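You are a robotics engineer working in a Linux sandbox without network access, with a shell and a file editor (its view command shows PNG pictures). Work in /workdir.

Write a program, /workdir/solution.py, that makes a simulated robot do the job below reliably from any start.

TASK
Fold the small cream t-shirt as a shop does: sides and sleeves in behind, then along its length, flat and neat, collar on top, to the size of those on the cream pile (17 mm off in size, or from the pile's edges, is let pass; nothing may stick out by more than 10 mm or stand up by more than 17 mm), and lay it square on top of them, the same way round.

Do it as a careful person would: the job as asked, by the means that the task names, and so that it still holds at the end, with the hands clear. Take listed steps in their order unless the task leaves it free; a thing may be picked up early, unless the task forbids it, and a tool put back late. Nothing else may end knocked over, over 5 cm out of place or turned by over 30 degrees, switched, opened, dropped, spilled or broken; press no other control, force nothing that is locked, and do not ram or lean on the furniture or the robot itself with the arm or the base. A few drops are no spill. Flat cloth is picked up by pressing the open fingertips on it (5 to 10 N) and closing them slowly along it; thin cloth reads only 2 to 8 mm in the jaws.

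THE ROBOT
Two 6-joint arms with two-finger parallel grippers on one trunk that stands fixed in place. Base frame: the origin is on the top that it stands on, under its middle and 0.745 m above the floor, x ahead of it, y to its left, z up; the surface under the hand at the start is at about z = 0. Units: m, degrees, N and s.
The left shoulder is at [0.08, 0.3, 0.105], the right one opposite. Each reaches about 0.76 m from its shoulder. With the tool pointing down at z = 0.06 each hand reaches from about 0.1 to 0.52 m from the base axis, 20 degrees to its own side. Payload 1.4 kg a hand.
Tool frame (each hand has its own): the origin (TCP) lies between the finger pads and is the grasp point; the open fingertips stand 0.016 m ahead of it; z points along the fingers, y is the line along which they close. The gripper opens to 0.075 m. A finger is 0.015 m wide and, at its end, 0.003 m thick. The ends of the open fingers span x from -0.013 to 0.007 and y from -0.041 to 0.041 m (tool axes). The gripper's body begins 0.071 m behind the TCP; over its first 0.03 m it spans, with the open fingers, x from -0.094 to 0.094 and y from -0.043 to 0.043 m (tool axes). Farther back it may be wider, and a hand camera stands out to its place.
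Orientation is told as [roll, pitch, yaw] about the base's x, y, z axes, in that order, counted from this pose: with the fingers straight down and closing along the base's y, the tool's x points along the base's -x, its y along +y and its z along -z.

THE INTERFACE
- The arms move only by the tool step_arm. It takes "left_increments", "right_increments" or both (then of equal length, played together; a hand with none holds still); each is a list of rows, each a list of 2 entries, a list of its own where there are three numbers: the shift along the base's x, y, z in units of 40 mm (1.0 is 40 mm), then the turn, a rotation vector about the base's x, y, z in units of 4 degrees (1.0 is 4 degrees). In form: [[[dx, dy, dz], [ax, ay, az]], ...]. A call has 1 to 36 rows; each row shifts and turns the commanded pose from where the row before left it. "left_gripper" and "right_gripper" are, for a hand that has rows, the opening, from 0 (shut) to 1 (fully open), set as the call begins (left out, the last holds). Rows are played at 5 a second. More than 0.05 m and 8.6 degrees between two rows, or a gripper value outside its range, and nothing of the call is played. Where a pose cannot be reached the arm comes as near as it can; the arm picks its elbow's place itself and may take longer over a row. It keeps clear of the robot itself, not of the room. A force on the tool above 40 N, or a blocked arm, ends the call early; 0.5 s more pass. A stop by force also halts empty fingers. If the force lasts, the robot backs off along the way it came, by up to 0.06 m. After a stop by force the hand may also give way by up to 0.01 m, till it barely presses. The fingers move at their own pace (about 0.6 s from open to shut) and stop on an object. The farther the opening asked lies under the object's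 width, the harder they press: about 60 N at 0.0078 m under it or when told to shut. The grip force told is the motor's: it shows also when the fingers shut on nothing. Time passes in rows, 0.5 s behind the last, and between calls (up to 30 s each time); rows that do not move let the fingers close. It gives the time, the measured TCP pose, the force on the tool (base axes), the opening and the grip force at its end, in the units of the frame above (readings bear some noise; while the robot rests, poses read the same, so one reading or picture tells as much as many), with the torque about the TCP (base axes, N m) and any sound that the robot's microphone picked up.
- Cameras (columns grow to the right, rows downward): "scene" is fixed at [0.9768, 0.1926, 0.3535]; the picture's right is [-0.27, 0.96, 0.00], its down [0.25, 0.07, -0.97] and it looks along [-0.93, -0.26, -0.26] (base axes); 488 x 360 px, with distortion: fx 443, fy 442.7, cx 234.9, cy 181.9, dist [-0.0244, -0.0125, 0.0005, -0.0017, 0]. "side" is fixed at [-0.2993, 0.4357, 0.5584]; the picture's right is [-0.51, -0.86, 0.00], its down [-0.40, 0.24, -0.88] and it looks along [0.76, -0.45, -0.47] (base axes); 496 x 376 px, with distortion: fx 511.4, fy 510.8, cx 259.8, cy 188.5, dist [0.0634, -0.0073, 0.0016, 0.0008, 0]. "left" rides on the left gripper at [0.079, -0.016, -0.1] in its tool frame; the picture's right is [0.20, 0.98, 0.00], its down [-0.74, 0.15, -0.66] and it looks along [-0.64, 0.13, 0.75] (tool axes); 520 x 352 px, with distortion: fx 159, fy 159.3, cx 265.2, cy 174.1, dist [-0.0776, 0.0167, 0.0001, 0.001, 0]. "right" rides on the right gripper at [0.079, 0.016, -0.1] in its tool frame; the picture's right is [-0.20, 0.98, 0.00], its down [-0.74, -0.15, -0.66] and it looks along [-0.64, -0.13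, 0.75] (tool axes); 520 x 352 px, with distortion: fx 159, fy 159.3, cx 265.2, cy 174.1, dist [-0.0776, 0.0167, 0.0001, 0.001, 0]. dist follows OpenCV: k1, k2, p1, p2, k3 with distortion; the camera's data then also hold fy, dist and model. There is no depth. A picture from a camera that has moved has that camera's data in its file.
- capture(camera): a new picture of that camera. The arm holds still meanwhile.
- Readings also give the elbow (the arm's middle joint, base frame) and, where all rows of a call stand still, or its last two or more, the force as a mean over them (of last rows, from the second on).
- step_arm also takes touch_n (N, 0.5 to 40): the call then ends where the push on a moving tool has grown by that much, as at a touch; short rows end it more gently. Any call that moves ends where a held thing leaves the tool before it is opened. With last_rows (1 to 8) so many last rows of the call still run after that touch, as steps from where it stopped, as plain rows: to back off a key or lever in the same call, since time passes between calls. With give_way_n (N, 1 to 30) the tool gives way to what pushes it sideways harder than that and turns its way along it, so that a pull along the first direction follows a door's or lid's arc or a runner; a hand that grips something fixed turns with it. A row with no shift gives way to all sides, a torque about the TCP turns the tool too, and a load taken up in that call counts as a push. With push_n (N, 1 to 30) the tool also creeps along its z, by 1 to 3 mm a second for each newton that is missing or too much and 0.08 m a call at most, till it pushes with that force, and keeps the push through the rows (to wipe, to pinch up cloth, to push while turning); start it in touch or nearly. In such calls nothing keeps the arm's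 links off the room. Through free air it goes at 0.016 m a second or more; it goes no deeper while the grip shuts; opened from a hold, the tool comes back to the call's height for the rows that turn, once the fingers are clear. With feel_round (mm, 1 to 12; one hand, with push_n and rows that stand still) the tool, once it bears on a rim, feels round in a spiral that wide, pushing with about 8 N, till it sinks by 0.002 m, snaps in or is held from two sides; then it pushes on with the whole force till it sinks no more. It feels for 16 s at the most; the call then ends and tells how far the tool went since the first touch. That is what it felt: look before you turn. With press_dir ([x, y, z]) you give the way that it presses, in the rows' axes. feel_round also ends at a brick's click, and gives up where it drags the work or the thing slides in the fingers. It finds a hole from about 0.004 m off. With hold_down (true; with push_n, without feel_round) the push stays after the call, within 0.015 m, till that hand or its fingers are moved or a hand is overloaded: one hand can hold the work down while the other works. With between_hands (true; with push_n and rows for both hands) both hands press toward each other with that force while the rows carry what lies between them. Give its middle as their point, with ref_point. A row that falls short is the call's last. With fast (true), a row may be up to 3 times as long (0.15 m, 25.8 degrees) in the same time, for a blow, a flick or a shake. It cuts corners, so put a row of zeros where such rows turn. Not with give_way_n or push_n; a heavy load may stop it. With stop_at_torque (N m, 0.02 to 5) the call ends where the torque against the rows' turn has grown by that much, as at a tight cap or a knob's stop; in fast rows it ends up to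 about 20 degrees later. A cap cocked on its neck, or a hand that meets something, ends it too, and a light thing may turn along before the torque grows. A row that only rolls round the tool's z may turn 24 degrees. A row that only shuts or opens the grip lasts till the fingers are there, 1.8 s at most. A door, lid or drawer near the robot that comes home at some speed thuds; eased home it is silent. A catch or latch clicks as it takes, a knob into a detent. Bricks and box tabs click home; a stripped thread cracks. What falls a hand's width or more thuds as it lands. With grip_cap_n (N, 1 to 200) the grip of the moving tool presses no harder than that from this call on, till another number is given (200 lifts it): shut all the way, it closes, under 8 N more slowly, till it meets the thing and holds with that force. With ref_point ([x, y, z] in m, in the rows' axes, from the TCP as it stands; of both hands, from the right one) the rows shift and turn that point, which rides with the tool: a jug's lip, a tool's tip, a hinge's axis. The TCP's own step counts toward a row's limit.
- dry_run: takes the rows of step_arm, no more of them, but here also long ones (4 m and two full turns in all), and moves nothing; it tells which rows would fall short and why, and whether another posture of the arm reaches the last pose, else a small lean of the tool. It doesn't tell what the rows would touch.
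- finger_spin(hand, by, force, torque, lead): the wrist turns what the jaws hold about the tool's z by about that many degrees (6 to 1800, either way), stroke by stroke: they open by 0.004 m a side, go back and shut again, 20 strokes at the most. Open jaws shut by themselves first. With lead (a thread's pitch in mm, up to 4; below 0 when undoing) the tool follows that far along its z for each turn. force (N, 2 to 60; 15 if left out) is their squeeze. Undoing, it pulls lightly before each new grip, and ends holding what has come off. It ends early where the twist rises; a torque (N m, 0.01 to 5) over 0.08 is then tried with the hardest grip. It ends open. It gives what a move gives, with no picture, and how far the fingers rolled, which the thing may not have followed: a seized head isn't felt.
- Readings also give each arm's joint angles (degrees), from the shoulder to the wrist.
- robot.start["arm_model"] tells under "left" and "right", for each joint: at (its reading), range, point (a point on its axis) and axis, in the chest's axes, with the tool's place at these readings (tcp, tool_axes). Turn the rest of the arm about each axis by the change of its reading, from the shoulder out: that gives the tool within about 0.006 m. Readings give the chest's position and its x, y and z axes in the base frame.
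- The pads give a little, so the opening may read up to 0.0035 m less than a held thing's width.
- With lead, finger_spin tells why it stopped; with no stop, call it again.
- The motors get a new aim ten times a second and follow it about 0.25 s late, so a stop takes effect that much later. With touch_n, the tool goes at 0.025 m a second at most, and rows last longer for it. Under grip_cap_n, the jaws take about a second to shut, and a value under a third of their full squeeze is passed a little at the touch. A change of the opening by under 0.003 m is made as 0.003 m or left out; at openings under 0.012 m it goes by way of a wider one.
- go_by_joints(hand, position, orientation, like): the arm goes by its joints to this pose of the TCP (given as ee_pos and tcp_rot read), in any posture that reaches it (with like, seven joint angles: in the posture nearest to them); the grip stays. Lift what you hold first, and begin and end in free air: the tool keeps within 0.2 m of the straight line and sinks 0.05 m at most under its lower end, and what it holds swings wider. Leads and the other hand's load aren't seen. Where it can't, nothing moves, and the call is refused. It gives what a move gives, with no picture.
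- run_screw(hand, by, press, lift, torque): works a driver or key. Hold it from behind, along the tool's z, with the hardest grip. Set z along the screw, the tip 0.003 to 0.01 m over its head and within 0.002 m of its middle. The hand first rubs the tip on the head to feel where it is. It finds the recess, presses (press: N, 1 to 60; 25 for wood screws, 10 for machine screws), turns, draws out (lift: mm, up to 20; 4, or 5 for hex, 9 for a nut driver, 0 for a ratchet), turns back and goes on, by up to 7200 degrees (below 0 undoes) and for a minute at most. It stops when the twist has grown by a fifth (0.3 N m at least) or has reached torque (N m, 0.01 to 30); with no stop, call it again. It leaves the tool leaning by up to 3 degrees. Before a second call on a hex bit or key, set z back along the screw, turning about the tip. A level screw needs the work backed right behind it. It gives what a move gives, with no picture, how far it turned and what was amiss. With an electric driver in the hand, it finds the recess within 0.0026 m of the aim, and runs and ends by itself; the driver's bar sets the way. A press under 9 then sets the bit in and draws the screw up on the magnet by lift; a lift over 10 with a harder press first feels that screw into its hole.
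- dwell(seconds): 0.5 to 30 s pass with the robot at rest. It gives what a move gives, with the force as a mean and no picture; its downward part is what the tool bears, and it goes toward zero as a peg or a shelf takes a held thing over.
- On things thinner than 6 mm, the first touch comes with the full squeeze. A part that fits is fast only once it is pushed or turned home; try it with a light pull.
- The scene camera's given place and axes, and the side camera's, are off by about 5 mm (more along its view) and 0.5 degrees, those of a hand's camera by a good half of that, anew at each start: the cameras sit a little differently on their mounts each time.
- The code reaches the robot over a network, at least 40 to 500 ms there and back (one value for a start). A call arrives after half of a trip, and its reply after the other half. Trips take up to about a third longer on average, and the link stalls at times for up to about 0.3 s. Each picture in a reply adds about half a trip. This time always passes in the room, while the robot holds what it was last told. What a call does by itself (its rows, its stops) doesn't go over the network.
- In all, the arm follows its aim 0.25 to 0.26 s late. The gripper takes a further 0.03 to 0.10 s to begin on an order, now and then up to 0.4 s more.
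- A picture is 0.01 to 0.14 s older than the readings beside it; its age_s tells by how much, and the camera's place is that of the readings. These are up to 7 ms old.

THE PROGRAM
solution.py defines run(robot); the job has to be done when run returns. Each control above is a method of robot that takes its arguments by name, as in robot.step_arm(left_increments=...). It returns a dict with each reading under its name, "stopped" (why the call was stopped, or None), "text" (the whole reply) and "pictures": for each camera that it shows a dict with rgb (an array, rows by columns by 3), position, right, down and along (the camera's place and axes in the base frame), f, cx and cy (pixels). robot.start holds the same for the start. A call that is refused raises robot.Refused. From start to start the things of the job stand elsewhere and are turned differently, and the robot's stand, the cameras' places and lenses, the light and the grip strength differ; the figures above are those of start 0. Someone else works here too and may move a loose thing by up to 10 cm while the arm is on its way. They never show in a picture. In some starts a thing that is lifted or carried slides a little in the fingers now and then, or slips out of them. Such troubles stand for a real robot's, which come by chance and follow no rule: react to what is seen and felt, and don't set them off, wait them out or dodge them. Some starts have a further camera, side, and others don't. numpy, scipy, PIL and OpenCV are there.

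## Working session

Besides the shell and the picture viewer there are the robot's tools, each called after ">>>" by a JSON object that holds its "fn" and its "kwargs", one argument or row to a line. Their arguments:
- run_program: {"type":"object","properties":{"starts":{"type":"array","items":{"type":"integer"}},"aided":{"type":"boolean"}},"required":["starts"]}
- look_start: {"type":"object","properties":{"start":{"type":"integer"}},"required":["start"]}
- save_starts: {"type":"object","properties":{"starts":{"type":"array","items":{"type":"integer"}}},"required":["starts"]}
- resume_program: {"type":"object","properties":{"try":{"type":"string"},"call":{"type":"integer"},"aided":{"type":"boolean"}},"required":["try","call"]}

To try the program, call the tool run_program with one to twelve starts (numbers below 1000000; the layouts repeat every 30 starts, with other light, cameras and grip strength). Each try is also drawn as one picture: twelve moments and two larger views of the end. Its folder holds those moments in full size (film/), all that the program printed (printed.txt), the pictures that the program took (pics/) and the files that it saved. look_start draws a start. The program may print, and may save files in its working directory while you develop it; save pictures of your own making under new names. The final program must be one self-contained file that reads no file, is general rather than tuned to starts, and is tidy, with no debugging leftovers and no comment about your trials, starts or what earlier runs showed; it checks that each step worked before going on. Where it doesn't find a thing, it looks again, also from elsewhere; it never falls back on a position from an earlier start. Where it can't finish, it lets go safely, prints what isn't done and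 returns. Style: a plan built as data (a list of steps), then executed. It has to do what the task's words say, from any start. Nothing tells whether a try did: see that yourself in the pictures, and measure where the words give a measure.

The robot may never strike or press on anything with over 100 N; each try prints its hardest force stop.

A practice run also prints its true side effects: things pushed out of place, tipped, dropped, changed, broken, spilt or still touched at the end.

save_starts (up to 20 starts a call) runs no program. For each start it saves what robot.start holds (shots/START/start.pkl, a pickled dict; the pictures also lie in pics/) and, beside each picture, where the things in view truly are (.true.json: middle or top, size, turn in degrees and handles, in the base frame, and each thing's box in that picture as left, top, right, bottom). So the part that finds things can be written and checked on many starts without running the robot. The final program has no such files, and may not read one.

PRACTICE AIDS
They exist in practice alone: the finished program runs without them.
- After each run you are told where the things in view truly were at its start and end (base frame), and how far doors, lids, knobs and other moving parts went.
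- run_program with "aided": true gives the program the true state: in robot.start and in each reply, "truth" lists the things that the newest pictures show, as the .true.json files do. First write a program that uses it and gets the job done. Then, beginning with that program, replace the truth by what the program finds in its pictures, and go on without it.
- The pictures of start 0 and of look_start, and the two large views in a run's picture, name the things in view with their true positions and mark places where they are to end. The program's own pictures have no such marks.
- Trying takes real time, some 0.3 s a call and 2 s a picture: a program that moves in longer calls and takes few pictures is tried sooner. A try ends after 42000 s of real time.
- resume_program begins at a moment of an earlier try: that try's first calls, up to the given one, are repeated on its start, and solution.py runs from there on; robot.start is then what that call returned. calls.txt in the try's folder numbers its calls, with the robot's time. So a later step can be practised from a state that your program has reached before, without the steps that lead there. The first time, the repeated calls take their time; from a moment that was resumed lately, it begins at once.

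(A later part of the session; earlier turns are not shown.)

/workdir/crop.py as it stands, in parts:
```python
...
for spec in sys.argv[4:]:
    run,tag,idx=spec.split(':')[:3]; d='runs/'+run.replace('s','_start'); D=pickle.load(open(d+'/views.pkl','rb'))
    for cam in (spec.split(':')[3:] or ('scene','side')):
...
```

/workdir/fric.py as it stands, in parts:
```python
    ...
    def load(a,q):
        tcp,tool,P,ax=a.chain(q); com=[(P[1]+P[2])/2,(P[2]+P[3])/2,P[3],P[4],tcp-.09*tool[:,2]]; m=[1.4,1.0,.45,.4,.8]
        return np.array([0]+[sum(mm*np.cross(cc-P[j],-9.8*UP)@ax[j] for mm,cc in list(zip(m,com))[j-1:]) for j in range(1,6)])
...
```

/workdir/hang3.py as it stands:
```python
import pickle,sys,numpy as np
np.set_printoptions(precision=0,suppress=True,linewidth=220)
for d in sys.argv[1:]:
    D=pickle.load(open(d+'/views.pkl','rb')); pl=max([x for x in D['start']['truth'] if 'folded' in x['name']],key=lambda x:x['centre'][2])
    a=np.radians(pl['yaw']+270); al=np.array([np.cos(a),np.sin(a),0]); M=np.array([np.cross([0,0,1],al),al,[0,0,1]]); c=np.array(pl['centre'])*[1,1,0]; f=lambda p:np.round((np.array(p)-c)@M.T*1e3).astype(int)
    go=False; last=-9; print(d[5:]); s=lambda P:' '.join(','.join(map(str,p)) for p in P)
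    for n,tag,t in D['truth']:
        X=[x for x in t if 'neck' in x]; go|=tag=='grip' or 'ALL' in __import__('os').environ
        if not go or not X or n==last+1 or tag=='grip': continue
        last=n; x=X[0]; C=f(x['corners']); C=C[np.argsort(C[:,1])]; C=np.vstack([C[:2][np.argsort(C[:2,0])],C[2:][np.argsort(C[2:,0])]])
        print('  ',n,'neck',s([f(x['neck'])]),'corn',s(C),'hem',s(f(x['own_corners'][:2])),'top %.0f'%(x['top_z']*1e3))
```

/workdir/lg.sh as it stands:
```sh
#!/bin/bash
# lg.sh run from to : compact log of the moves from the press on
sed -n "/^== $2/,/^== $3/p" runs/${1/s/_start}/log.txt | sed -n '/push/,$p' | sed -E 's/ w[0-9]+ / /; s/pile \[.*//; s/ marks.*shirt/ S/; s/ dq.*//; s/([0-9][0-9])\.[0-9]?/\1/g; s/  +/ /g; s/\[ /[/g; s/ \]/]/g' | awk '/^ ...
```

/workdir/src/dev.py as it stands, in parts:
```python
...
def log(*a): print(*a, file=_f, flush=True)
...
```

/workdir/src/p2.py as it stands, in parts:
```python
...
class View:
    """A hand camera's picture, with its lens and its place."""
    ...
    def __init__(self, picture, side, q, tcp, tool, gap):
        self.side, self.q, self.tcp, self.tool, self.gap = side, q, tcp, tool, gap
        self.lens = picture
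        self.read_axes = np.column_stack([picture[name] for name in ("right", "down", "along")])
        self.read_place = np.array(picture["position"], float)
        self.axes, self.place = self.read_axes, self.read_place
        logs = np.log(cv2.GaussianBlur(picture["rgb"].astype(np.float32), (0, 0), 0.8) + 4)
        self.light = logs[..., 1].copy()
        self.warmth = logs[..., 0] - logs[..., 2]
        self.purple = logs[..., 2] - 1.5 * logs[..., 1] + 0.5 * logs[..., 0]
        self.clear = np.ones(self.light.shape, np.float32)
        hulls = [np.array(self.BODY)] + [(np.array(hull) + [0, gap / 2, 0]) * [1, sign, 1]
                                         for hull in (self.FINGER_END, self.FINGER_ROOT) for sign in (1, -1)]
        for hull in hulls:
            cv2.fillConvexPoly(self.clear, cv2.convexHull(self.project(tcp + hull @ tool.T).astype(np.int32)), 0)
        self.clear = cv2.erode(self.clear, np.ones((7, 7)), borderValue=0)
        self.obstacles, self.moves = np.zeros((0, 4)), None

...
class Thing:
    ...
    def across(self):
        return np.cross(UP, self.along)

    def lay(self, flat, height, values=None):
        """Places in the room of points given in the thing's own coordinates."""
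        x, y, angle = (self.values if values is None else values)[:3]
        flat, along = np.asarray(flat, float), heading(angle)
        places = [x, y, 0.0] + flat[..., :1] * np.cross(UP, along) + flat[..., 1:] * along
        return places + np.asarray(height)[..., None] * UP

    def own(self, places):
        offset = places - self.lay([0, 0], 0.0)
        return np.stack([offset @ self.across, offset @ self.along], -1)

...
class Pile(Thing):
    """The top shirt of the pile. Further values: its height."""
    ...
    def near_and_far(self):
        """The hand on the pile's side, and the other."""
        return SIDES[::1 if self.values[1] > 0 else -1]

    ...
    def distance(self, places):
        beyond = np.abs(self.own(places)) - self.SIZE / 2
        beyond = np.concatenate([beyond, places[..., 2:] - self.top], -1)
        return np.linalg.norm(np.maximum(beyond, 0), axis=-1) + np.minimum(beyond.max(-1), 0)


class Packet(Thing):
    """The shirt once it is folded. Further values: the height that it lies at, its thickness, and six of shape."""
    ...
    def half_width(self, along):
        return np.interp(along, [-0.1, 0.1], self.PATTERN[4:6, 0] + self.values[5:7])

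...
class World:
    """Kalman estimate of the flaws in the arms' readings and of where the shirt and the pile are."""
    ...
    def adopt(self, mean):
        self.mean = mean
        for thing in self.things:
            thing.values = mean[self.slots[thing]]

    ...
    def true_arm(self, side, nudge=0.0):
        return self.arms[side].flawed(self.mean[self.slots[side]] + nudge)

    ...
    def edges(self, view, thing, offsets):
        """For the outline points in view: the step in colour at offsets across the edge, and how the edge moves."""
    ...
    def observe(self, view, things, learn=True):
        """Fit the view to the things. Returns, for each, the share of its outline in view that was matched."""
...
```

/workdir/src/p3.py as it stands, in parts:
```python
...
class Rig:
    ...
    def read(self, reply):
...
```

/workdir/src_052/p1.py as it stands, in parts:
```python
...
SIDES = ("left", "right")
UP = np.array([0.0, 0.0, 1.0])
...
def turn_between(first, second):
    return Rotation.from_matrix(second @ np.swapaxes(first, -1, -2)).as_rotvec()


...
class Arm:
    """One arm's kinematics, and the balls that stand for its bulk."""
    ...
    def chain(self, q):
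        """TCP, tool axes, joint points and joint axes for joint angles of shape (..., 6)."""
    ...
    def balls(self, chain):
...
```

```bash
cd /workdir && export OMP_NUM_THREADS=1 OPENBLAS_NUM_THREADS=1; cat > tilt.py <<'EOF'
# tilt.py runs -> where the grips sit from the neck, and how each hand has turned (about across, along, up of the pile) at each held call
import sys,re; from top import *
for d in sys.argv[1:]:
    D=pickle.load(open(d+'/views.pkl','rb')); L=[l for l in open(d+'/log.txt') if re.match(r't\d+ w',l)]; C=D['calls']
    num=lambda l,k,n:np.array(re.findall(r'-?\d+\.\d*',l.split(k)[1])[:n],float)
    i=[k for k,c in enumerate(C) if c['k'].get('opening')==0.0][-1]; V=[v for v in D['views'] if v.get('at')==10][-2]; K=Packet(); K.values=V['packet']; P=Pile(); P.values=V['pile']
    N=[x for n,tag,t in D['truth'] if tag=='fold' for x in t if 'neck' in x]; N=K.own(np.array(N[-1]['neck'])) if N else [0,0]
    T=K.own(num(L[i],'tips',6).reshape(2,3)/1e3)*1e3; F=lambda t:np.column_stack([t.across,t.along,UP]); s=lambda P:' '.join(','.join('%.0f'%a for a in p) for p in P)
    out='%s x%.2f neck %.0f grips %s gap %s z.al %s'%(d[5:].replace('_start','s'),K.values[0],N[1]*1e3,s(T),s([num(L[i+2],'gap',2)]),s([[100*p[1][:,2]@K.along for p in C[i]['pose1']]]))
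    ks=[k for k in range(i+3,len(C)) if 'path' in C[k] and num(L[k],'gap',2).max()<20]
    for k in (ks[0],ks[2]):
        out+=' | '+s([np.degrees(turn_between(F(K).T@a[1],F(K if k==ks[0] else P).T@b[1])) for a,b in zip(C[i]['pose1'],C[k]['pose1'])])
    print(out)
EOF
python tilt.py runs/053_start{90,89,75,32,53,35,34,96,63,51,76,87}; H=.2 python crop.py v/t.jpg 4 320 053s89:held:0:scene 053s89:held:2:scene 053s89:held:3:scene 053s89:held:4:scene 053s34:held:0:scene 053s34:held:2:scene 053s34:held:3:scene 053s34:held:4:scene
```

```text
053s90 x0.57 neck -99 grips 42,12 -42,4 gap 8,10 z.al 54,18 | -1,-8,0 0,6,5 | -7,11,-4 -3,22,12
053s89 x0.53 neck -97 grips 43,16 -47,4 gap 9,10 z.al 56,18 | -2,-6,1 -2,8,4 | -7,14,-6 -10,19,4
053s75 x0.52 neck -89 grips 40,10 -39,2 gap 9,9 z.al 52,15 | -2,-9,-0 2,9,3 | -10,8,0 0,35,9
053s32 x0.54 neck -92 grips 40,13 -39,5 gap 9,9 z.al 54,14 | -1,-10,-0 1,7,4 | -9,1,-0 -9,22,3
053s53 x0.23 neck -109 grips -53,1 54,1 gap 6,6 z.al -1,28 | 1,16,-3 1,-10,-2 | -14,51,-8 -14,-3,4
053s35 x0.29 neck -101 grips -48,-0 51,-14 gap 9,5 z.al -2,-5 | -1,18,1 0,-13,4 | -16,48,-6 -14,-12,2
053s34 x0.28 neck -110 grips -49,0 51,-15 gap 7,9 z.al -3,-3 | 0,10,0 1,-9,0 | -13,21,-2 -12,-10,4
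053s96 x0.30 neck -109 grips -50,-2 53,-4 gap 9,8 z.al -5,-19 | 1,13,0 -0,-14,2 | -14,34,-3 -11,-12,4
053s63 x0.22 neck -108 grips -45,1 48,-8 gap 9,7 z.al 0,26 | 1,15,-2 1,-9,-2 | -14,43,-6 -13,-0,5
053s51 x0.23 neck -100 grips -50,-8 54,-3 gap 10,5 z.al 7,4 | 2,16,0 1,-11,-0 | -16,36,-6 -12,-11,4
053s76 x0.31 neck -106 grips -50,1 52,-20 gap 8,4 z.al -6,-19 | 1,12,-0 -0,-8,2 | -10,26,2 -9,-7,3
053s87 x0.29 neck -106 grips -49,2 53,-16 gap 8,6 z.al -5,-7 | 1,12,-2 0,-10,-1 | -12,31,-2 -12,-11,3
```

View /workdir/v/t.jpg

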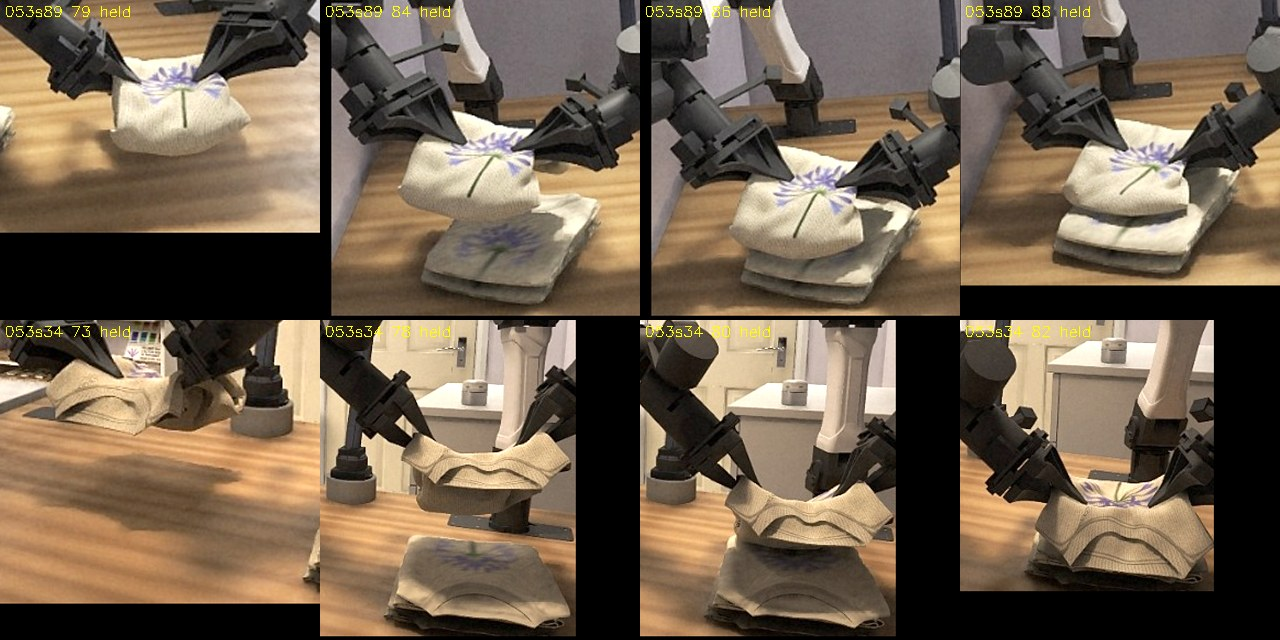

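```bash
cd /workdir && export OMP_NUM_THREADS=1 OPENBLAS_NUM_THREADS=1; cat > pilemv.py <<'EOF'
import pickle,sys,numpy as np
for d in sys.argv[1:]:
    D=pickle.load(open(d+'/views.pkl','rb')); last=None; out=''
    for n,tag,t in [(0,'',D['start']['truth'])]+D['truth']:
        p=[x for x in t if x['name'].startswith('folded') and x['centre'][2]>.02]
        if not p: continue
        v=np.r_[np.array(p[0]['centre'][:2])*1e3,p[0]['yaw']]
        if last is not None and np.abs(v-last).max()>1.5: out+=' %d%s %s'%(n,tag,(v-last).round())
        if last is None or np.abs(v-last).max()>1.5: last=v
    if out: print(d[5:],out)
EOF
python pilemv.py runs/053_* runs/040_*; ./lg.sh 053s75 10 11 150 | tail -24; python strain.py runs/053_start{75,32,90} | cut -c1-250
```

```text
053_start89  77grip [5. 8. 1.] 94gone [1. 2. 1.]
053_start90  92gone [0. 2. 1.]
040_start59  67grip [3. 4. 1.]
t185 n3 push=3.0 tips [536 47 31] [531 -10 29] gap [60 59] Fz 1.7 2.8 
t186 n3 open=0.036 tips [534 49 21] [534 -29 19] gap [36 35] Fz 1.3 1.5 
t188 n3 open=0.018 tips [529 50 15] [529 -29 12] gap [16 16] Fz 0.3 1.5 
t189 n3 open=0.0 tips [525 51 14] [526 -28 13] gap [8.6 9.2] Fz 1.9 1.1 
t190 n3 tips [526 46 12] [526 -26 13] gap [8.6 9.2] Fz 3.6 2.6 
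t192 n3 tips [526 46 13] [525 -26 13] gap [8.6 9.2] Fz -0.1 0.0 
t194 n9 tips [522 48 116] [522 -23 116] gap [8.3 8.9] Fz -0.9 -1.4  miss [-3.5 3.1 -14] [0.1 3.6 -11]
t199 n18 tips [374 -221 180] [363 -286 183] gap [8.3 8.9] Fz -0.7 0.8  miss [-1.8 -0.5 9.7] [1.1 5.4 10]
 fit77 r [97] tip own [-279 -185] z183 S [519 10 5.7] [0. -75 1.6 -6. -1.7 0.4 1.9 -4.] 
t202 n9 tips [440 -315 157] [426 -380 163] gap [8.3 8.9] Fz -0.8 -0.7  miss [-1. 1.8 -0.2] [1.8 7.1 2.5]
t203 n6 tips [424 -326 113] [407 -390 119] gap [8.3 8.9] Fz -1.5 1.7  miss [-2.3 -2.6 -1.2] [-1.7 3.3 4.7]
t206 n9 tips [374 -325 61] [358 -389 63] gap [8.3 8.9] Fz -0.3 0.8  miss [-4.9 -5.4 -9.9] [-4.3 0.4 -8.4]
t208 n4 tips [379 -322 70] [363 -388 70] gap [8.3 8.9] Fz -1.7 -0.5  miss [0.2 -2.7 -1.6] [0.9 2.1 -0.6]
t210 n6 tips [405 -321 75] [389 -387 70] gap [8.3 8.9] Fz -1.2 0.9  miss [-5. 1.7 10] [-3.5 6. 5.6]
t211 n4 tips [411 -323 67] [394 -390 65] gap [8.3 8.9] Fz -2.2 1.5  miss [0.8 -0.4 3.] [1.4 2.4 0.4]
t213 n3 open=0.038 tips [430 -312 67] [400 -412 62] gap [38 8.6] Fz 0.0 0.9 
t215 n7 tips [432 -250 110] [401 -410 60] gap [38 8.6] Fz -0.1 2.7  miss [-3.6 1. -17] [1. 1.4 -1.7]
t217 n9 tips [409 -321 98] [401 -410 60] gap [38 8.6] Fz 0.5 3.2  miss [-2. 1.5 11] [-0. -0.1 0.]
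t220 n9 push=3.0 tips [410 -322 64] [401 -410 60] gap [38 8.6] Fz 0.3 3.3 
t221 n3 open=0.038 tips [410 -322 64] [403 -421 58] gap [38 38] Fz 0.6 0.7 
t223 n7 tips [410 -322 64] [400 -458 133] gap [38 37] Fz 0.6 -0.7  miss [-0. -0.1 0.1] [-0.5 -4.1 -4.3]
t225 n3 tips [410 -322 75] [399 -458 133] gap [38 37] Fz -1.6 -1.4 
t226 n5 tips [413 -321 127] [399 -458 132] gap [38 37] Fz -1.4 1.0  miss [1.8 1.7 -0.5] [-0. 0.2 -1.4]
== 11 press it flat call 181
053s75 80+43/-1 72+11/+3 72+11/+2 71+13/-2 66+21/+3 66+33/-8 66+32/-6 66+37/-7 67+44/-9 67+45/-8 69+54/-7 104+19/-14 | far 36,15>48,34 near -32,5>-54,13>-52,13
053s32 79+39/-3 71+9/+0 71+9/-0 70+8/+3 68+17/+2 69+16/-6 69+18/-0 72+19/-2 72+19/-1 72+18/+8 83+7/+2 | far 35,19>43,26 near -36,7>-38,7>-37,7
053s90 85+40/-5 76+10/-5 77+10/-5 77+12/+1 77+18/+0 79+13/-2 78+15/-0 77+8/-6 77+14/-9 77+16/-19 77+16/-7 78+13/-1 81+10/-5 | far 38,18>40,23 near -39,6>-40,7>-40,7
```

```bash
cd /workdir && export OMP_NUM_THREADS=1 OPENBLAS_NUM_THREADS=1; cat close.py | cut -c1-220; python close.py runs/053_start{75,32,90,89,34,53} | cut -c1-260; python strain.py runs/053_start{89,34,53,35,63,76} | cut -c1-170
```

```text
# close.py runs: lower fingertips (depth under the edge, along, z) from the first touch to the closed grip; far hand then near hand
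import pickle,sys,glob,numpy as np
exec(''.join(open('/workdir/src/%s.py'%n).read() for n in ('p1','p2','p3')),globals())
for d in sys.argv[1:]:
    D=pickle.load(open(d+'/views.pkl','rb')); S=pickle.load(open(d+'/job11.pkl','rb')); W=World([Arm(D['start'],s) for s in SIDES]); W.adopt(S['mean']); A=[W.true_arm(s) for s in SIDES]
    P=Packet(); P.values=[v for v in D['views'] if v.get('at')==10][-1]['packet']
    C=D['calls']; i=max(k for k,c in enumerate(C) if c['k'].get('opening')==0.0); f=max(k for k in range(i) if 'path' in C[k])
    for side in W.pile.near_and_far[::-1]:
        h=SIDES.index(side); out=[]; gap=.06
        for k in range(f,i+2):
            gap=max(C[k]['k'].get('opening',gap),.008); c=A[h].chain(C[k]['q1'][h]); p=c[0]+c[1]@Transfer.lower_tips(gap)[h]; o=P.own(p)
            out.append(('*' if 'opening' in C[k]['k'] else '')+'%.0f,%.0f,%.0f'%((P.half_width(0)-abs(o[0]))*1e3,o[1]*1e3,p[2]*1e3))
        print(d[5:].replace('_start','s'),side[0],*out)
053s75 l -17,16,6 -16,18,3 25,20,3 33,20,3 34,21,3 *38,18,3 *41,13,5 *42,10,9 48,10,6
053s75 r -16,5,9 -15,4,1 10,15,2 47,10,2 48,10,2 *35,11,2 *40,6,3 *44,2,8 47,3,8
053s32 l -17,15,10 -16,18,2 15,24,3 36,24,3 35,25,3 *37,20,3 *39,17,5 *42,13,7 46,14,5
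053s32 r -17,6,11 -17,6,-1 19,13,-1 33,13,-1 34,14,-1 *37,12,-1 *40,8,1 *43,4,5 47,5,5
053s90 l -17,13,4 -16,16,3 16,22,4 33,23,3 32,24,4 *38,19,3 *39,15,3 *42,12,9 46,13,7
053s90 r -20,6,9 -19,7,0 17,11,1 33,12,1 33,13,1 *36,10,2 *38,6,1 *41,4,7 46,3,7
053s89 l -18,14,7 -17,16,3 14,26,3 39,25,3 37,25,3 *37,22,3 *39,18,3 *43,16,8 47,17,7
053s89 r -19,7,3 -18,7,2 16,15,3 33,15,2 34,16,3 *36,10,3 *37,8,6 *38,6,8 42,5,6
053s34 r -17,-6,5 -15,-10,1 32,-18,-0 33,-18,-0 34,-18,-0 *36,-15,2 *33,-17,2 *35,-15,6 39,-15,7
053s34 l -18,2,8 -17,1,-2 23,3,-2 32,3,-2 33,2,-1 *35,1,2 *31,1,1 *35,1,6 36,2,5
053s53 r -19,1,2 -17,0,2 24,8,1 32,9,1 33,7,1 *34,3,5 *33,2,4 *35,1,7 36,2,6
053s53 l -18,1,4 -17,1,-0 28,1,2 31,0,1 30,-1,1 *33,2,5 *33,1,6 *35,1,9 37,1,8
053s89 91+35/-6 83+9/-5 84+8/-5 82+7/-1 80+16/+7 82+12/+4 83+12/-2 83+12/+1 84+17/-1 84+13/-3 95+2/-5 | far 39,22>48,26 near -43,8>-46,9>-46,9
053s34 101+16/+9 97+8/+8 99+5/+7 94+3/+10 90+2/+3 95-0/-1 93-2/+1 94+2/+10 94-1/+16 91+3/+12 | far 46,-16>44,-11 near -47,-0>-47,0>-46,0
053s53 107+15/+1 104+8/+0 107+5/+2 101+6/-0 101+5/-3 99+5/-2 97+8/-5 98+8/-3 98+11/-1 98+7/-4 99+7/-4 | far 49,7>49,7 near -49,3>-50,4>-50,3
053s35 100+15/+11 97+7/+10 99+6/+7 93+5/+8 92+3/+7 92+4/+7 93+12/+13 94+9/+6 92+9/+7 92+9/+7 | far 48,-12>48,-12 near -43,1>-43,1>-43,1
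053s63 93+20/+9 87+10/+7 91+6/+6 86+9/+4 84+7/+1 85+8/-3 84+11/-6 82+15/-5 87+9/-4 82+15/-7 84+13/-6 | far 41,-4>41,-4 near -40,3>-42,4>-44,5
053s76 105+10/+10 103+3/+9 105+1/+6 99-2/+6 101-5/-1 95-7/+3 100-7/+11 99-7/+12 95-7/+5 91-4/+5 | far 48,-17>44,-16 near -46,-0>-45,-0>-45,-0
```

```bash
cd /workdir && export OMP_NUM_THREADS=1 OPENBLAS_NUM_THREADS=1; cat > pilefit.py <<'EOF'
import sys; from top import *
for d in sys.argv[1:]:
    D=pickle.load(open(d+'/views.pkl','rb')); S=pickle.load(open(d+'/job11.pkl','rb')); out=''
    V=[v for v in D['views'] if v.get('at')==10][-1]
    for sp in ([.006,.006,.015],[.02,.02,.06]):
        W=World([Arm(D['start'],s) for s in SIDES]); W.adopt(S['mean'].copy()); W.cov=S['cov'].copy(); W.last_q=dict(S['last_q'])
        v=View(V['pic'],V['side'],V['q'],V['tcp'],V['tool'],V['gap']); v.read_place=V['read_place']; v.obstacles=V['obstacles']; p=W.pile.values.copy()
        sl=W.slots[W.pile][:3]; W.cov[sl,sl]+=np.square(sp); sh=W.observe(v,[W.pile]); n=W.edges(v,W.pile,np.arange(-2,2.1))[3].sum()
        out+=' | %.2f n%d %s'%(sh[0],n,((W.pile.values-p)[:3]*[1e3,1e3,57.3]).round(1))
    print(d[5:].replace('_start','s'),out)
EOF
timeout 500 python pilefit.py runs/053_* runs/040_start59; grep -c "^t" runs/053_*/log.txt >/dev/null; for r in 90 32 89 96 76 87 34 35; do echo -n "$r:"; sed -n '/^== 9/,/^== 10/p' runs/053_start$r/log.txt | grep -c "push=3"; done | tr '\n' ' '; python tab.py v/t.jpg 4 300 9 053s76 053s96 053s89 053s87 | cut -c1-90
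```

```text
053s32  | 0.96 n28 [0.  2.5 0.7] | 0.97 n29 [-1.   3.3  1.5]
053s34  | 0.94 n34 [2.9 5.4 0.4] | 0.97 n34 [5.9 6.6 1.2]
053s35  | 0.94 n35 [ 2.6 -0.3  0.5] | 0.97 n35 [ 4.1 -0.7  1.5]
053s51  | 0.97 n32 [1.2 6.4 0.9] | 1.00 n32 [4.3 8.5 2.6]
053s53  | 0.94 n34 [2.2 2.2 0.9] | 0.97 n34 [5.  2.9 2.5]
053s63  | 0.94 n31 [0.9 0.1 1.4] | 1.00 n31 [4.1 0.6 3.9]
053s75  | 0.97 n33 [-1.7 -4.4  0.6] | 0.97 n33 [-2.9 -4.8  1.4]
053s76  | 0.94 n36 [1.5 2.5 0.3] | 0.94 n36 [2.6 2.9 0.8]
053s87  | 0.97 n7 [1.2 0.8 0.5] | 0.97 n8 [2.6 1.3 1.2]
053s89  | nan n4 [-0.   5.3  0.2] | nan n6 [-3.7  8.9  0.1]
053s90  | 0.97 n29 [-2.3 -4.6  1. ] | 0.97 n28 [-4.5 -4.9  2.5]
053s96  | 0.97 n31 [3.7 1.1 0.7] | 1.00 n31 [7.  1.8 2.1]
040s59  | nan n4 [3.4 1.4 0.2] | nan n2 [ 5.7 -2.3  0.1]
90:1 32:0 89:2 96:1 76:1 87:1 34:1 35:1 053s76 strip [92. 82. -5.] [95. 72.  1.] packet w 193 167 len 227 [-2. -2.  2.]
053s96 strip [95. 69. -1.] [93. 77. -5.] packet w 199 165 len 231 [0. 2. 5.]
053s89 strip [98. 89. -4.] [78. 78. -4.] packet w 196 160 len 232 [-1. -3. 12.]
053s87 strip [87. 82.  1.] [95. 79.  0.] packet w 192 165 len 231 [-1.  1.  1.]
```

```bash
cd /workdir && export OMP_NUM_THREADS=1 OPENBLAS_NUM_THREADS=1; cat > clear2.py <<'EOF'
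import pickle,sys,glob,numpy as np
exec(''.join(open('/workdir/src/%s.py'%n).read() for n in ('p1','p2','p3')),globals())
for d in sys.argv[1:]:
    D=pickle.load(open(d+'/views.pkl','rb')); S=pickle.load(open(d+'/job11.pkl','rb')); W=World([Arm(D['start'],s) for s in SIDES]); W.adopt(S['mean']); h=SIDES.index(W.pile.near_and_far[0]); A=W.true_arm(SIDES[h])
    P=Packet(); P.values=[v for v in D['views'] if v.get('at')==10][-1]['packet']; side=np.sign(P.across[1]*W.pile.values[1])
    C=D['calls']; i=max(k for k,c in enumerate(C) if c['k'].get('opening')==0.0); f=max(k for k in range(i) if 'path' in C[k]); c=A.chain(C[f+1]['q1'][h])
    root=np.vstack([(np.array(View.FINGER_ROOT)+[0,.03,0])*[1,s,1] for s in (1,-1)]); R=c[0]+root@c[1].T; dr=W.pile.distance(R); db=W.pile.distance(A.balls(c))-Arm.RADII
    print(d[5:].replace('_start','s'),'edge',(W.pile.distance(P.lay([(side*P.half_width(a),a) for a in (-.07,0,.07)],0.))*1e3).round(),'root %.0f #%d z%.0f'%(dr.min()*1e3,dr.argmin(),R[dr.argmin(),2]*1e3),'ball %.0f #%d'%(db.min()*1e3,db.argmin()),'lean %.0f'%np.degrees(np.arccos(-c[1][2,2])))
EOF
python clear2.py runs/053_start{89,90,96,76,87,34,35} runs/040_start{59,80,66,46}
```

```text
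053s89 edge [105. 133. 160.] root 23 #11 z22 ball 24 #20 lean 59
053s90 edge [122. 134. 148.] root 22 #11 z19 ball 21 #20 lean 60
053s96 edge [150. 143. 136.] root 34 #4 z20 ball 0 #0 lean 59
053s76 edge [118. 116. 116.] root 5 #4 z20 ball 5 #20 lean 58
053s87 edge [177. 153. 128.] root 49 #4 z20 ball 15 #0 lean 59
053s34 edge [137. 124. 117.] root 15 #4 z18 ball 16 #20 lean 59
053s35 edge [114. 124. 148.] root 19 #4 z19 ball 15 #20 lean 59
040s59 edge [110. 139. 168.] root 32 #11 z22 ball 32 #20 lean 59
040s80 edge [119. 141. 163.] root 31 #11 z19 ball 31 #20 lean 59
040s66 edge [160. 148. 135.] root 40 #4 z20 ball -2 #0 lean 59
040s46 edge [129. 134. 139.] root 22 #4 z20 ball 22 #20 lean 58
```

```bash
cd /workdir && sed -n '/^== 10/,/^== 11/p' runs/053_start89/log.txt | sed -E 's/ w[0-9]+ / /; s/ tip own.*pile/ pile/; s/ dq.*//; s/([0-9][0-9])\.[0-9]?/\1/g; s/  +/ /g; s/\[ /[/g; s/ \]/]/g' | head -24 | cut -c1-150; sed -n '/^== 9/,/^== 10/p' runs/053_start89/log.txt | grep fit | tail -1 | sed 's/.*pile/pile/'
```

```text
== 10 lay it on the pile call 144
t222 n26 open=0.075 tips [526 -217 136] [471 -311 129] gap [74 74] Fz -0.1 0.9 
 miss [-2.3 2.6 0.4] [-7.6 -1.3 -11]
 fit71 l [100] pile [462 -247 338 -0.4]
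 fit72 r [100] pile [462 -245 337 0.7]
t224 n4 open=0.075 tips [512 -215 114] [465 -306 114] gap [74 74] Fz -1.4 1.1 
 miss [0.5 -1.2 3.6] [3.9 -1. -0.5]
 fit73 l [100] pile [462 -246 337 0.9]
 fit74 r [100] pile [462 -245 337 1.3]
t227 n12 open=0.06 tips [556 166 71] [528 -36 96] gap [59 59] Fz 0.0 1.1 
 miss [-0.3 3.3 -16] [-0.6 0. 8.8]
 fit75 l [92] pile [462 -245 337 1.2]
 fit76 r [83] pile [462 -244 337 1.5]
t230 n7 tips [555 148 63] [532 -26 53] gap [59 59] Fz 1.1 1.2 
 miss [-1. -2.3 10] [0.7 -0.8 0.8]
t231 n5 tips [556 151 33] [532 -25 34] gap [59 59] Fz 0.6 1.8 
 miss [-0.3 0.5 -0.5] [0.7 -0.2 0.9]
t233 n8 push=3.0 tips [557 150 28] [532 -25 34] gap [59 59] Fz 4.2 3.6 
t236 n9 push=3.0 tips [565 118 30] [543 8.1 29] gap [59 59] Fz 7.8 3.2 
t237 n4 push=3.0 tips [561 93 30] [544 25 29] gap [59 59] Fz 3.3 5.1 
t239 n3 push=3.0 tips [562 95 30] [545 26 30] gap [59 59] Fz 2.5 4.6 
t240 n3 open=0.036 tips [560 103 20] [539 21 19] gap [35 35] Fz 2.2 2.4 
t242 n3 open=0.018 tips [556 105 13] [536 18 15] gap [16 16] Fz 2.4 2.2 
t244 n3 open=0.0 tips [554 105 13] [535 17 13] gap [8.8 9.7] Fz 3.1 2.3 
pile [ 461.1 -248.4  337.3   -0.9]
```

```bash
cd /workdir && export OMP_NUM_THREADS=1 OPENBLAS_NUM_THREADS=1; H=.15 python crop.py v/t.jpg 4 330 053s32:end:0 053s35:end:0 053s76:end:0 053s87:end:0 053s53:end:0 053s89:end:0:scene; python -c "
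import cv2,numpy as np
im=cv2.imread('v/t.jpg'); cv2.imwrite('v/t.jpg',np.vstack([np.vstack([im[r:r+20],im[r+70:r+280]]) for r in range(0,len(im),330)]))"
```

```text
(no output)
```

View /workdir/v/t.jpg

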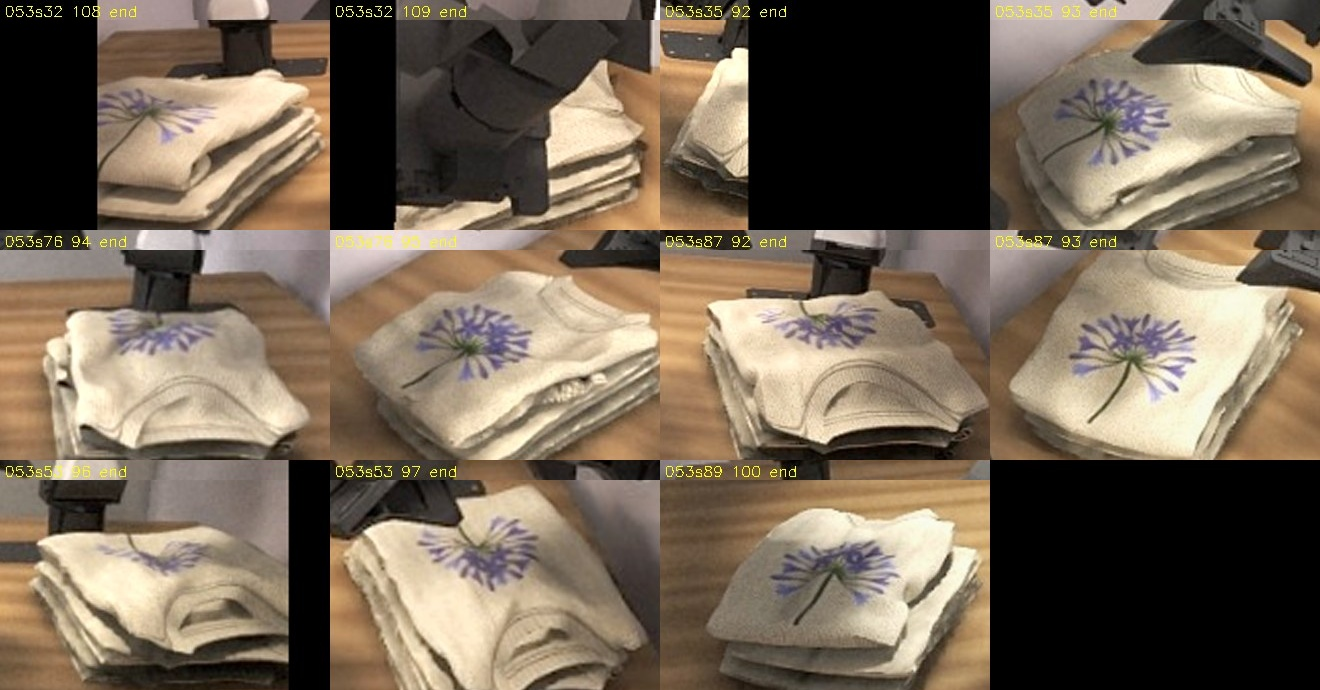

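```bash
cd /workdir && export OMP_NUM_THREADS=1 OPENBLAS_NUM_THREADS=1; cat > hem.py <<'EOF'
# hem.py runs -> hem corners and sleeve tips in the frame of the cloth's own outline, from the half fold on
import pickle,sys,numpy as np
for d in sys.argv[1:]:
    D=pickle.load(open(d+'/views.pkl','rb')); T=[(n,tag,x) for n,tag,t in D['truth'] for x in t if 'neck' in x and tag!='grip']; T=[t for t,p in zip(T,[(-9,)]+T) if t[0]!=p[0]+1 or t[2]!=p[2]]
    F=[t for t in T if t[1]=='fold']; H=[t for t in T if t[1]=='held']; out=d[5:].replace('_start','s')
    for n,tag,x in F[1:3]+F[-2:]+H[:1]+H[-1:]+T[-1:]:
        C=np.array(x['corners'])[:,:2]; N=np.array(x['neck'])[:2]; o=np.argsort(np.linalg.norm(C-N,axis=1)); a,b=C[o[:2]].mean(0),C[o[2:]].mean(0); al=(b-a)/np.linalg.norm(b-a); M=np.array([[-al[1],al[0]],al])
        out+=' |%s '%tag[0]+' '.join('%.0f,%.0f'%tuple(M@(np.array(p[:2])-(a+b)/2)*1e3) for p in x['own_corners'][:2])
    print(out)
EOF
python hem.py runs/053_*; python close.py runs/053_start{76,35,51,87}; python hang3.py runs/053_start76 | tail -4;  H=.2 python crop.py v/t.jpg 4 330 053s76:fold:-1 053s76:held:0:scene 053s76:held:2:scene 053s76:held:2:side 053s76:held:-1:scene 053s76:gone:1
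```

```text
053s32 |f 2,201 0,201 |f -16,98 -3,102 |f -16,98 -3,102 |f -12,-31 10,-37 |h -10,-45 10,-46 |h -7,-34 13,-40 |e -16,-34 11,-41
053s34 |f -16,206 15,200 |f -41,68 36,86 |f -43,-73 34,-59 |f -45,-74 32,-56 |h -47,-57 32,-43 |h -49,-68 31,-56 |e -48,-73 32,-62
053s35 |f -12,207 8,206 |f -15,97 22,91 |f -12,-48 30,-34 |f -12,-44 31,-32 |h -20,-38 20,-26 |h -25,-40 14,-37 |e -22,-43 25,-37
053s51 |f -1,198 19,203 |f -43,112 14,89 |f -43,112 14,89 |f -31,-28 13,-33 |h -33,-10 4,-17 |h -29,-22 5,-29 |e -38,-32 6,-36
053s53 |f -7,205 13,202 |f -13,99 27,90 |f -13,99 27,90 |f -10,-23 36,-54 |h -8,0 38,-37 |h -27,-17 27,-51 |e -18,-25 37,-59
053s63 |f -9,212 8,203 |f -28,75 15,86 |f -28,75 15,86 |f -26,-62 28,-48 |h -29,-49 24,-37 |h -50,-43 9,-40 |e -40,-63 22,-53
053s75 |f -5,203 9,209 |f -7,88 31,87 |f -7,88 31,87 |f -8,-61 38,-67 |h -9,-65 45,-62 |h -17,-64 41,-66 |e -20,-68 39,-73
053s76 |f -5,206 4,201 |f 16,101 41,115 |f 13,-26 60,-15 |f 6,-27 57,-19 |h -4,-12 -13,-31 |h -2,-23 87,-35 |e 8,-36 108,-35
053s87 |f -9,207 31,202 |f -15,94 31,91 |f -24,-58 32,-55 |f -25,-57 31,-54 |h -22,-42 30,-39 |h -30,-54 24,-58 |e -24,-54 30,-56
053s89 |f -9,202 15,202 |f -9,95 43,88 |f -21,-26 42,-7 |f -32,-28 34,-7 |h -26,-35 33,-12 |h -24,-31 35,-9 |e -28,-34 40,-11
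053s90 |f 0,196 10,207 |f -0,89 33,85 |f -9,-4 30,-31 |f -10,-4 30,-32 |h -20,-13 17,-40 |h -24,-3 18,-40 |e -24,-7 20,-43
053s96 |f 3,199 17,199 |f 4,103 35,92 |f 3,-33 35,-54 |f 0,-34 32,-55 |h -12,-19 21,-44 |h -12,-32 21,-56 |e -4,-37 29,-59
053s76 r -18,-10,5 -18,-12,2 25,-22,2 31,-25,1 30,-27,1 *30,-24,1 *32,-22,1 *35,-21,5 35,-21,5
053s76 l -17,-0,7 -17,0,-1 22,1,0 32,2,0 33,1,0 *34,2,3 *33,1,4 *36,1,8 38,2,8
053s35 r -18,-5,7 -14,-13,1 33,-15,-0 34,-15,-0 36,-16,-0 *36,-15,1 *32,-16,1 *33,-15,5 35,-14,5
053s35 l -18,-0,7 -16,-0,-1 22,1,0 33,2,1 34,1,1 *34,-3,5 *32,-1,3 *36,-0,8 37,0,8
053s51 r -18,-1,3 -15,-3,1 33,-1,1 34,-2,-0 35,-2,-0 *36,-3,3 *33,-5,3 *34,-3,6 37,-3,6
053s51 l -18,-2,7 -13,-9,-1 26,-7,-0 33,-6,-0 34,-7,-0 *35,-6,2 *34,-9,5 *36,-8,9 39,-8,7
053s87 r -18,-5,5 -17,-9,1 35,-15,-0 35,-16,-0 38,-16,-0 *36,-18,2 *34,-19,4 *33,-17,5 36,-16,6
053s87 l -19,-1,3 -18,-1,-0 23,2,1 32,2,1 33,1,1 *34,1,4 *34,1,6 *36,2,7 38,2,6
   86 neck -4,-96,43 corn -59,-104,43 83,-80,54 -105,88,52 62,103,56 hem -2,-21,52 87,-18,60 top 101
   88 neck -4,-95,43 corn -59,-104,43 90,-81,47 -105,89,52 62,105,55 hem -2,-20,52 97,-13,48 top 101
   90 neck -4,-96,43 corn -92,-78,44 85,-87,53 -104,90,52 63,103,46 hem -2,-21,53 96,-14,50 top 103
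   94 neck -2,-100,43 corn -99,-81,43 87,-90,53 -102,103,55 59,116,49 hem -3,-23,52 97,-15,49 top 83
```

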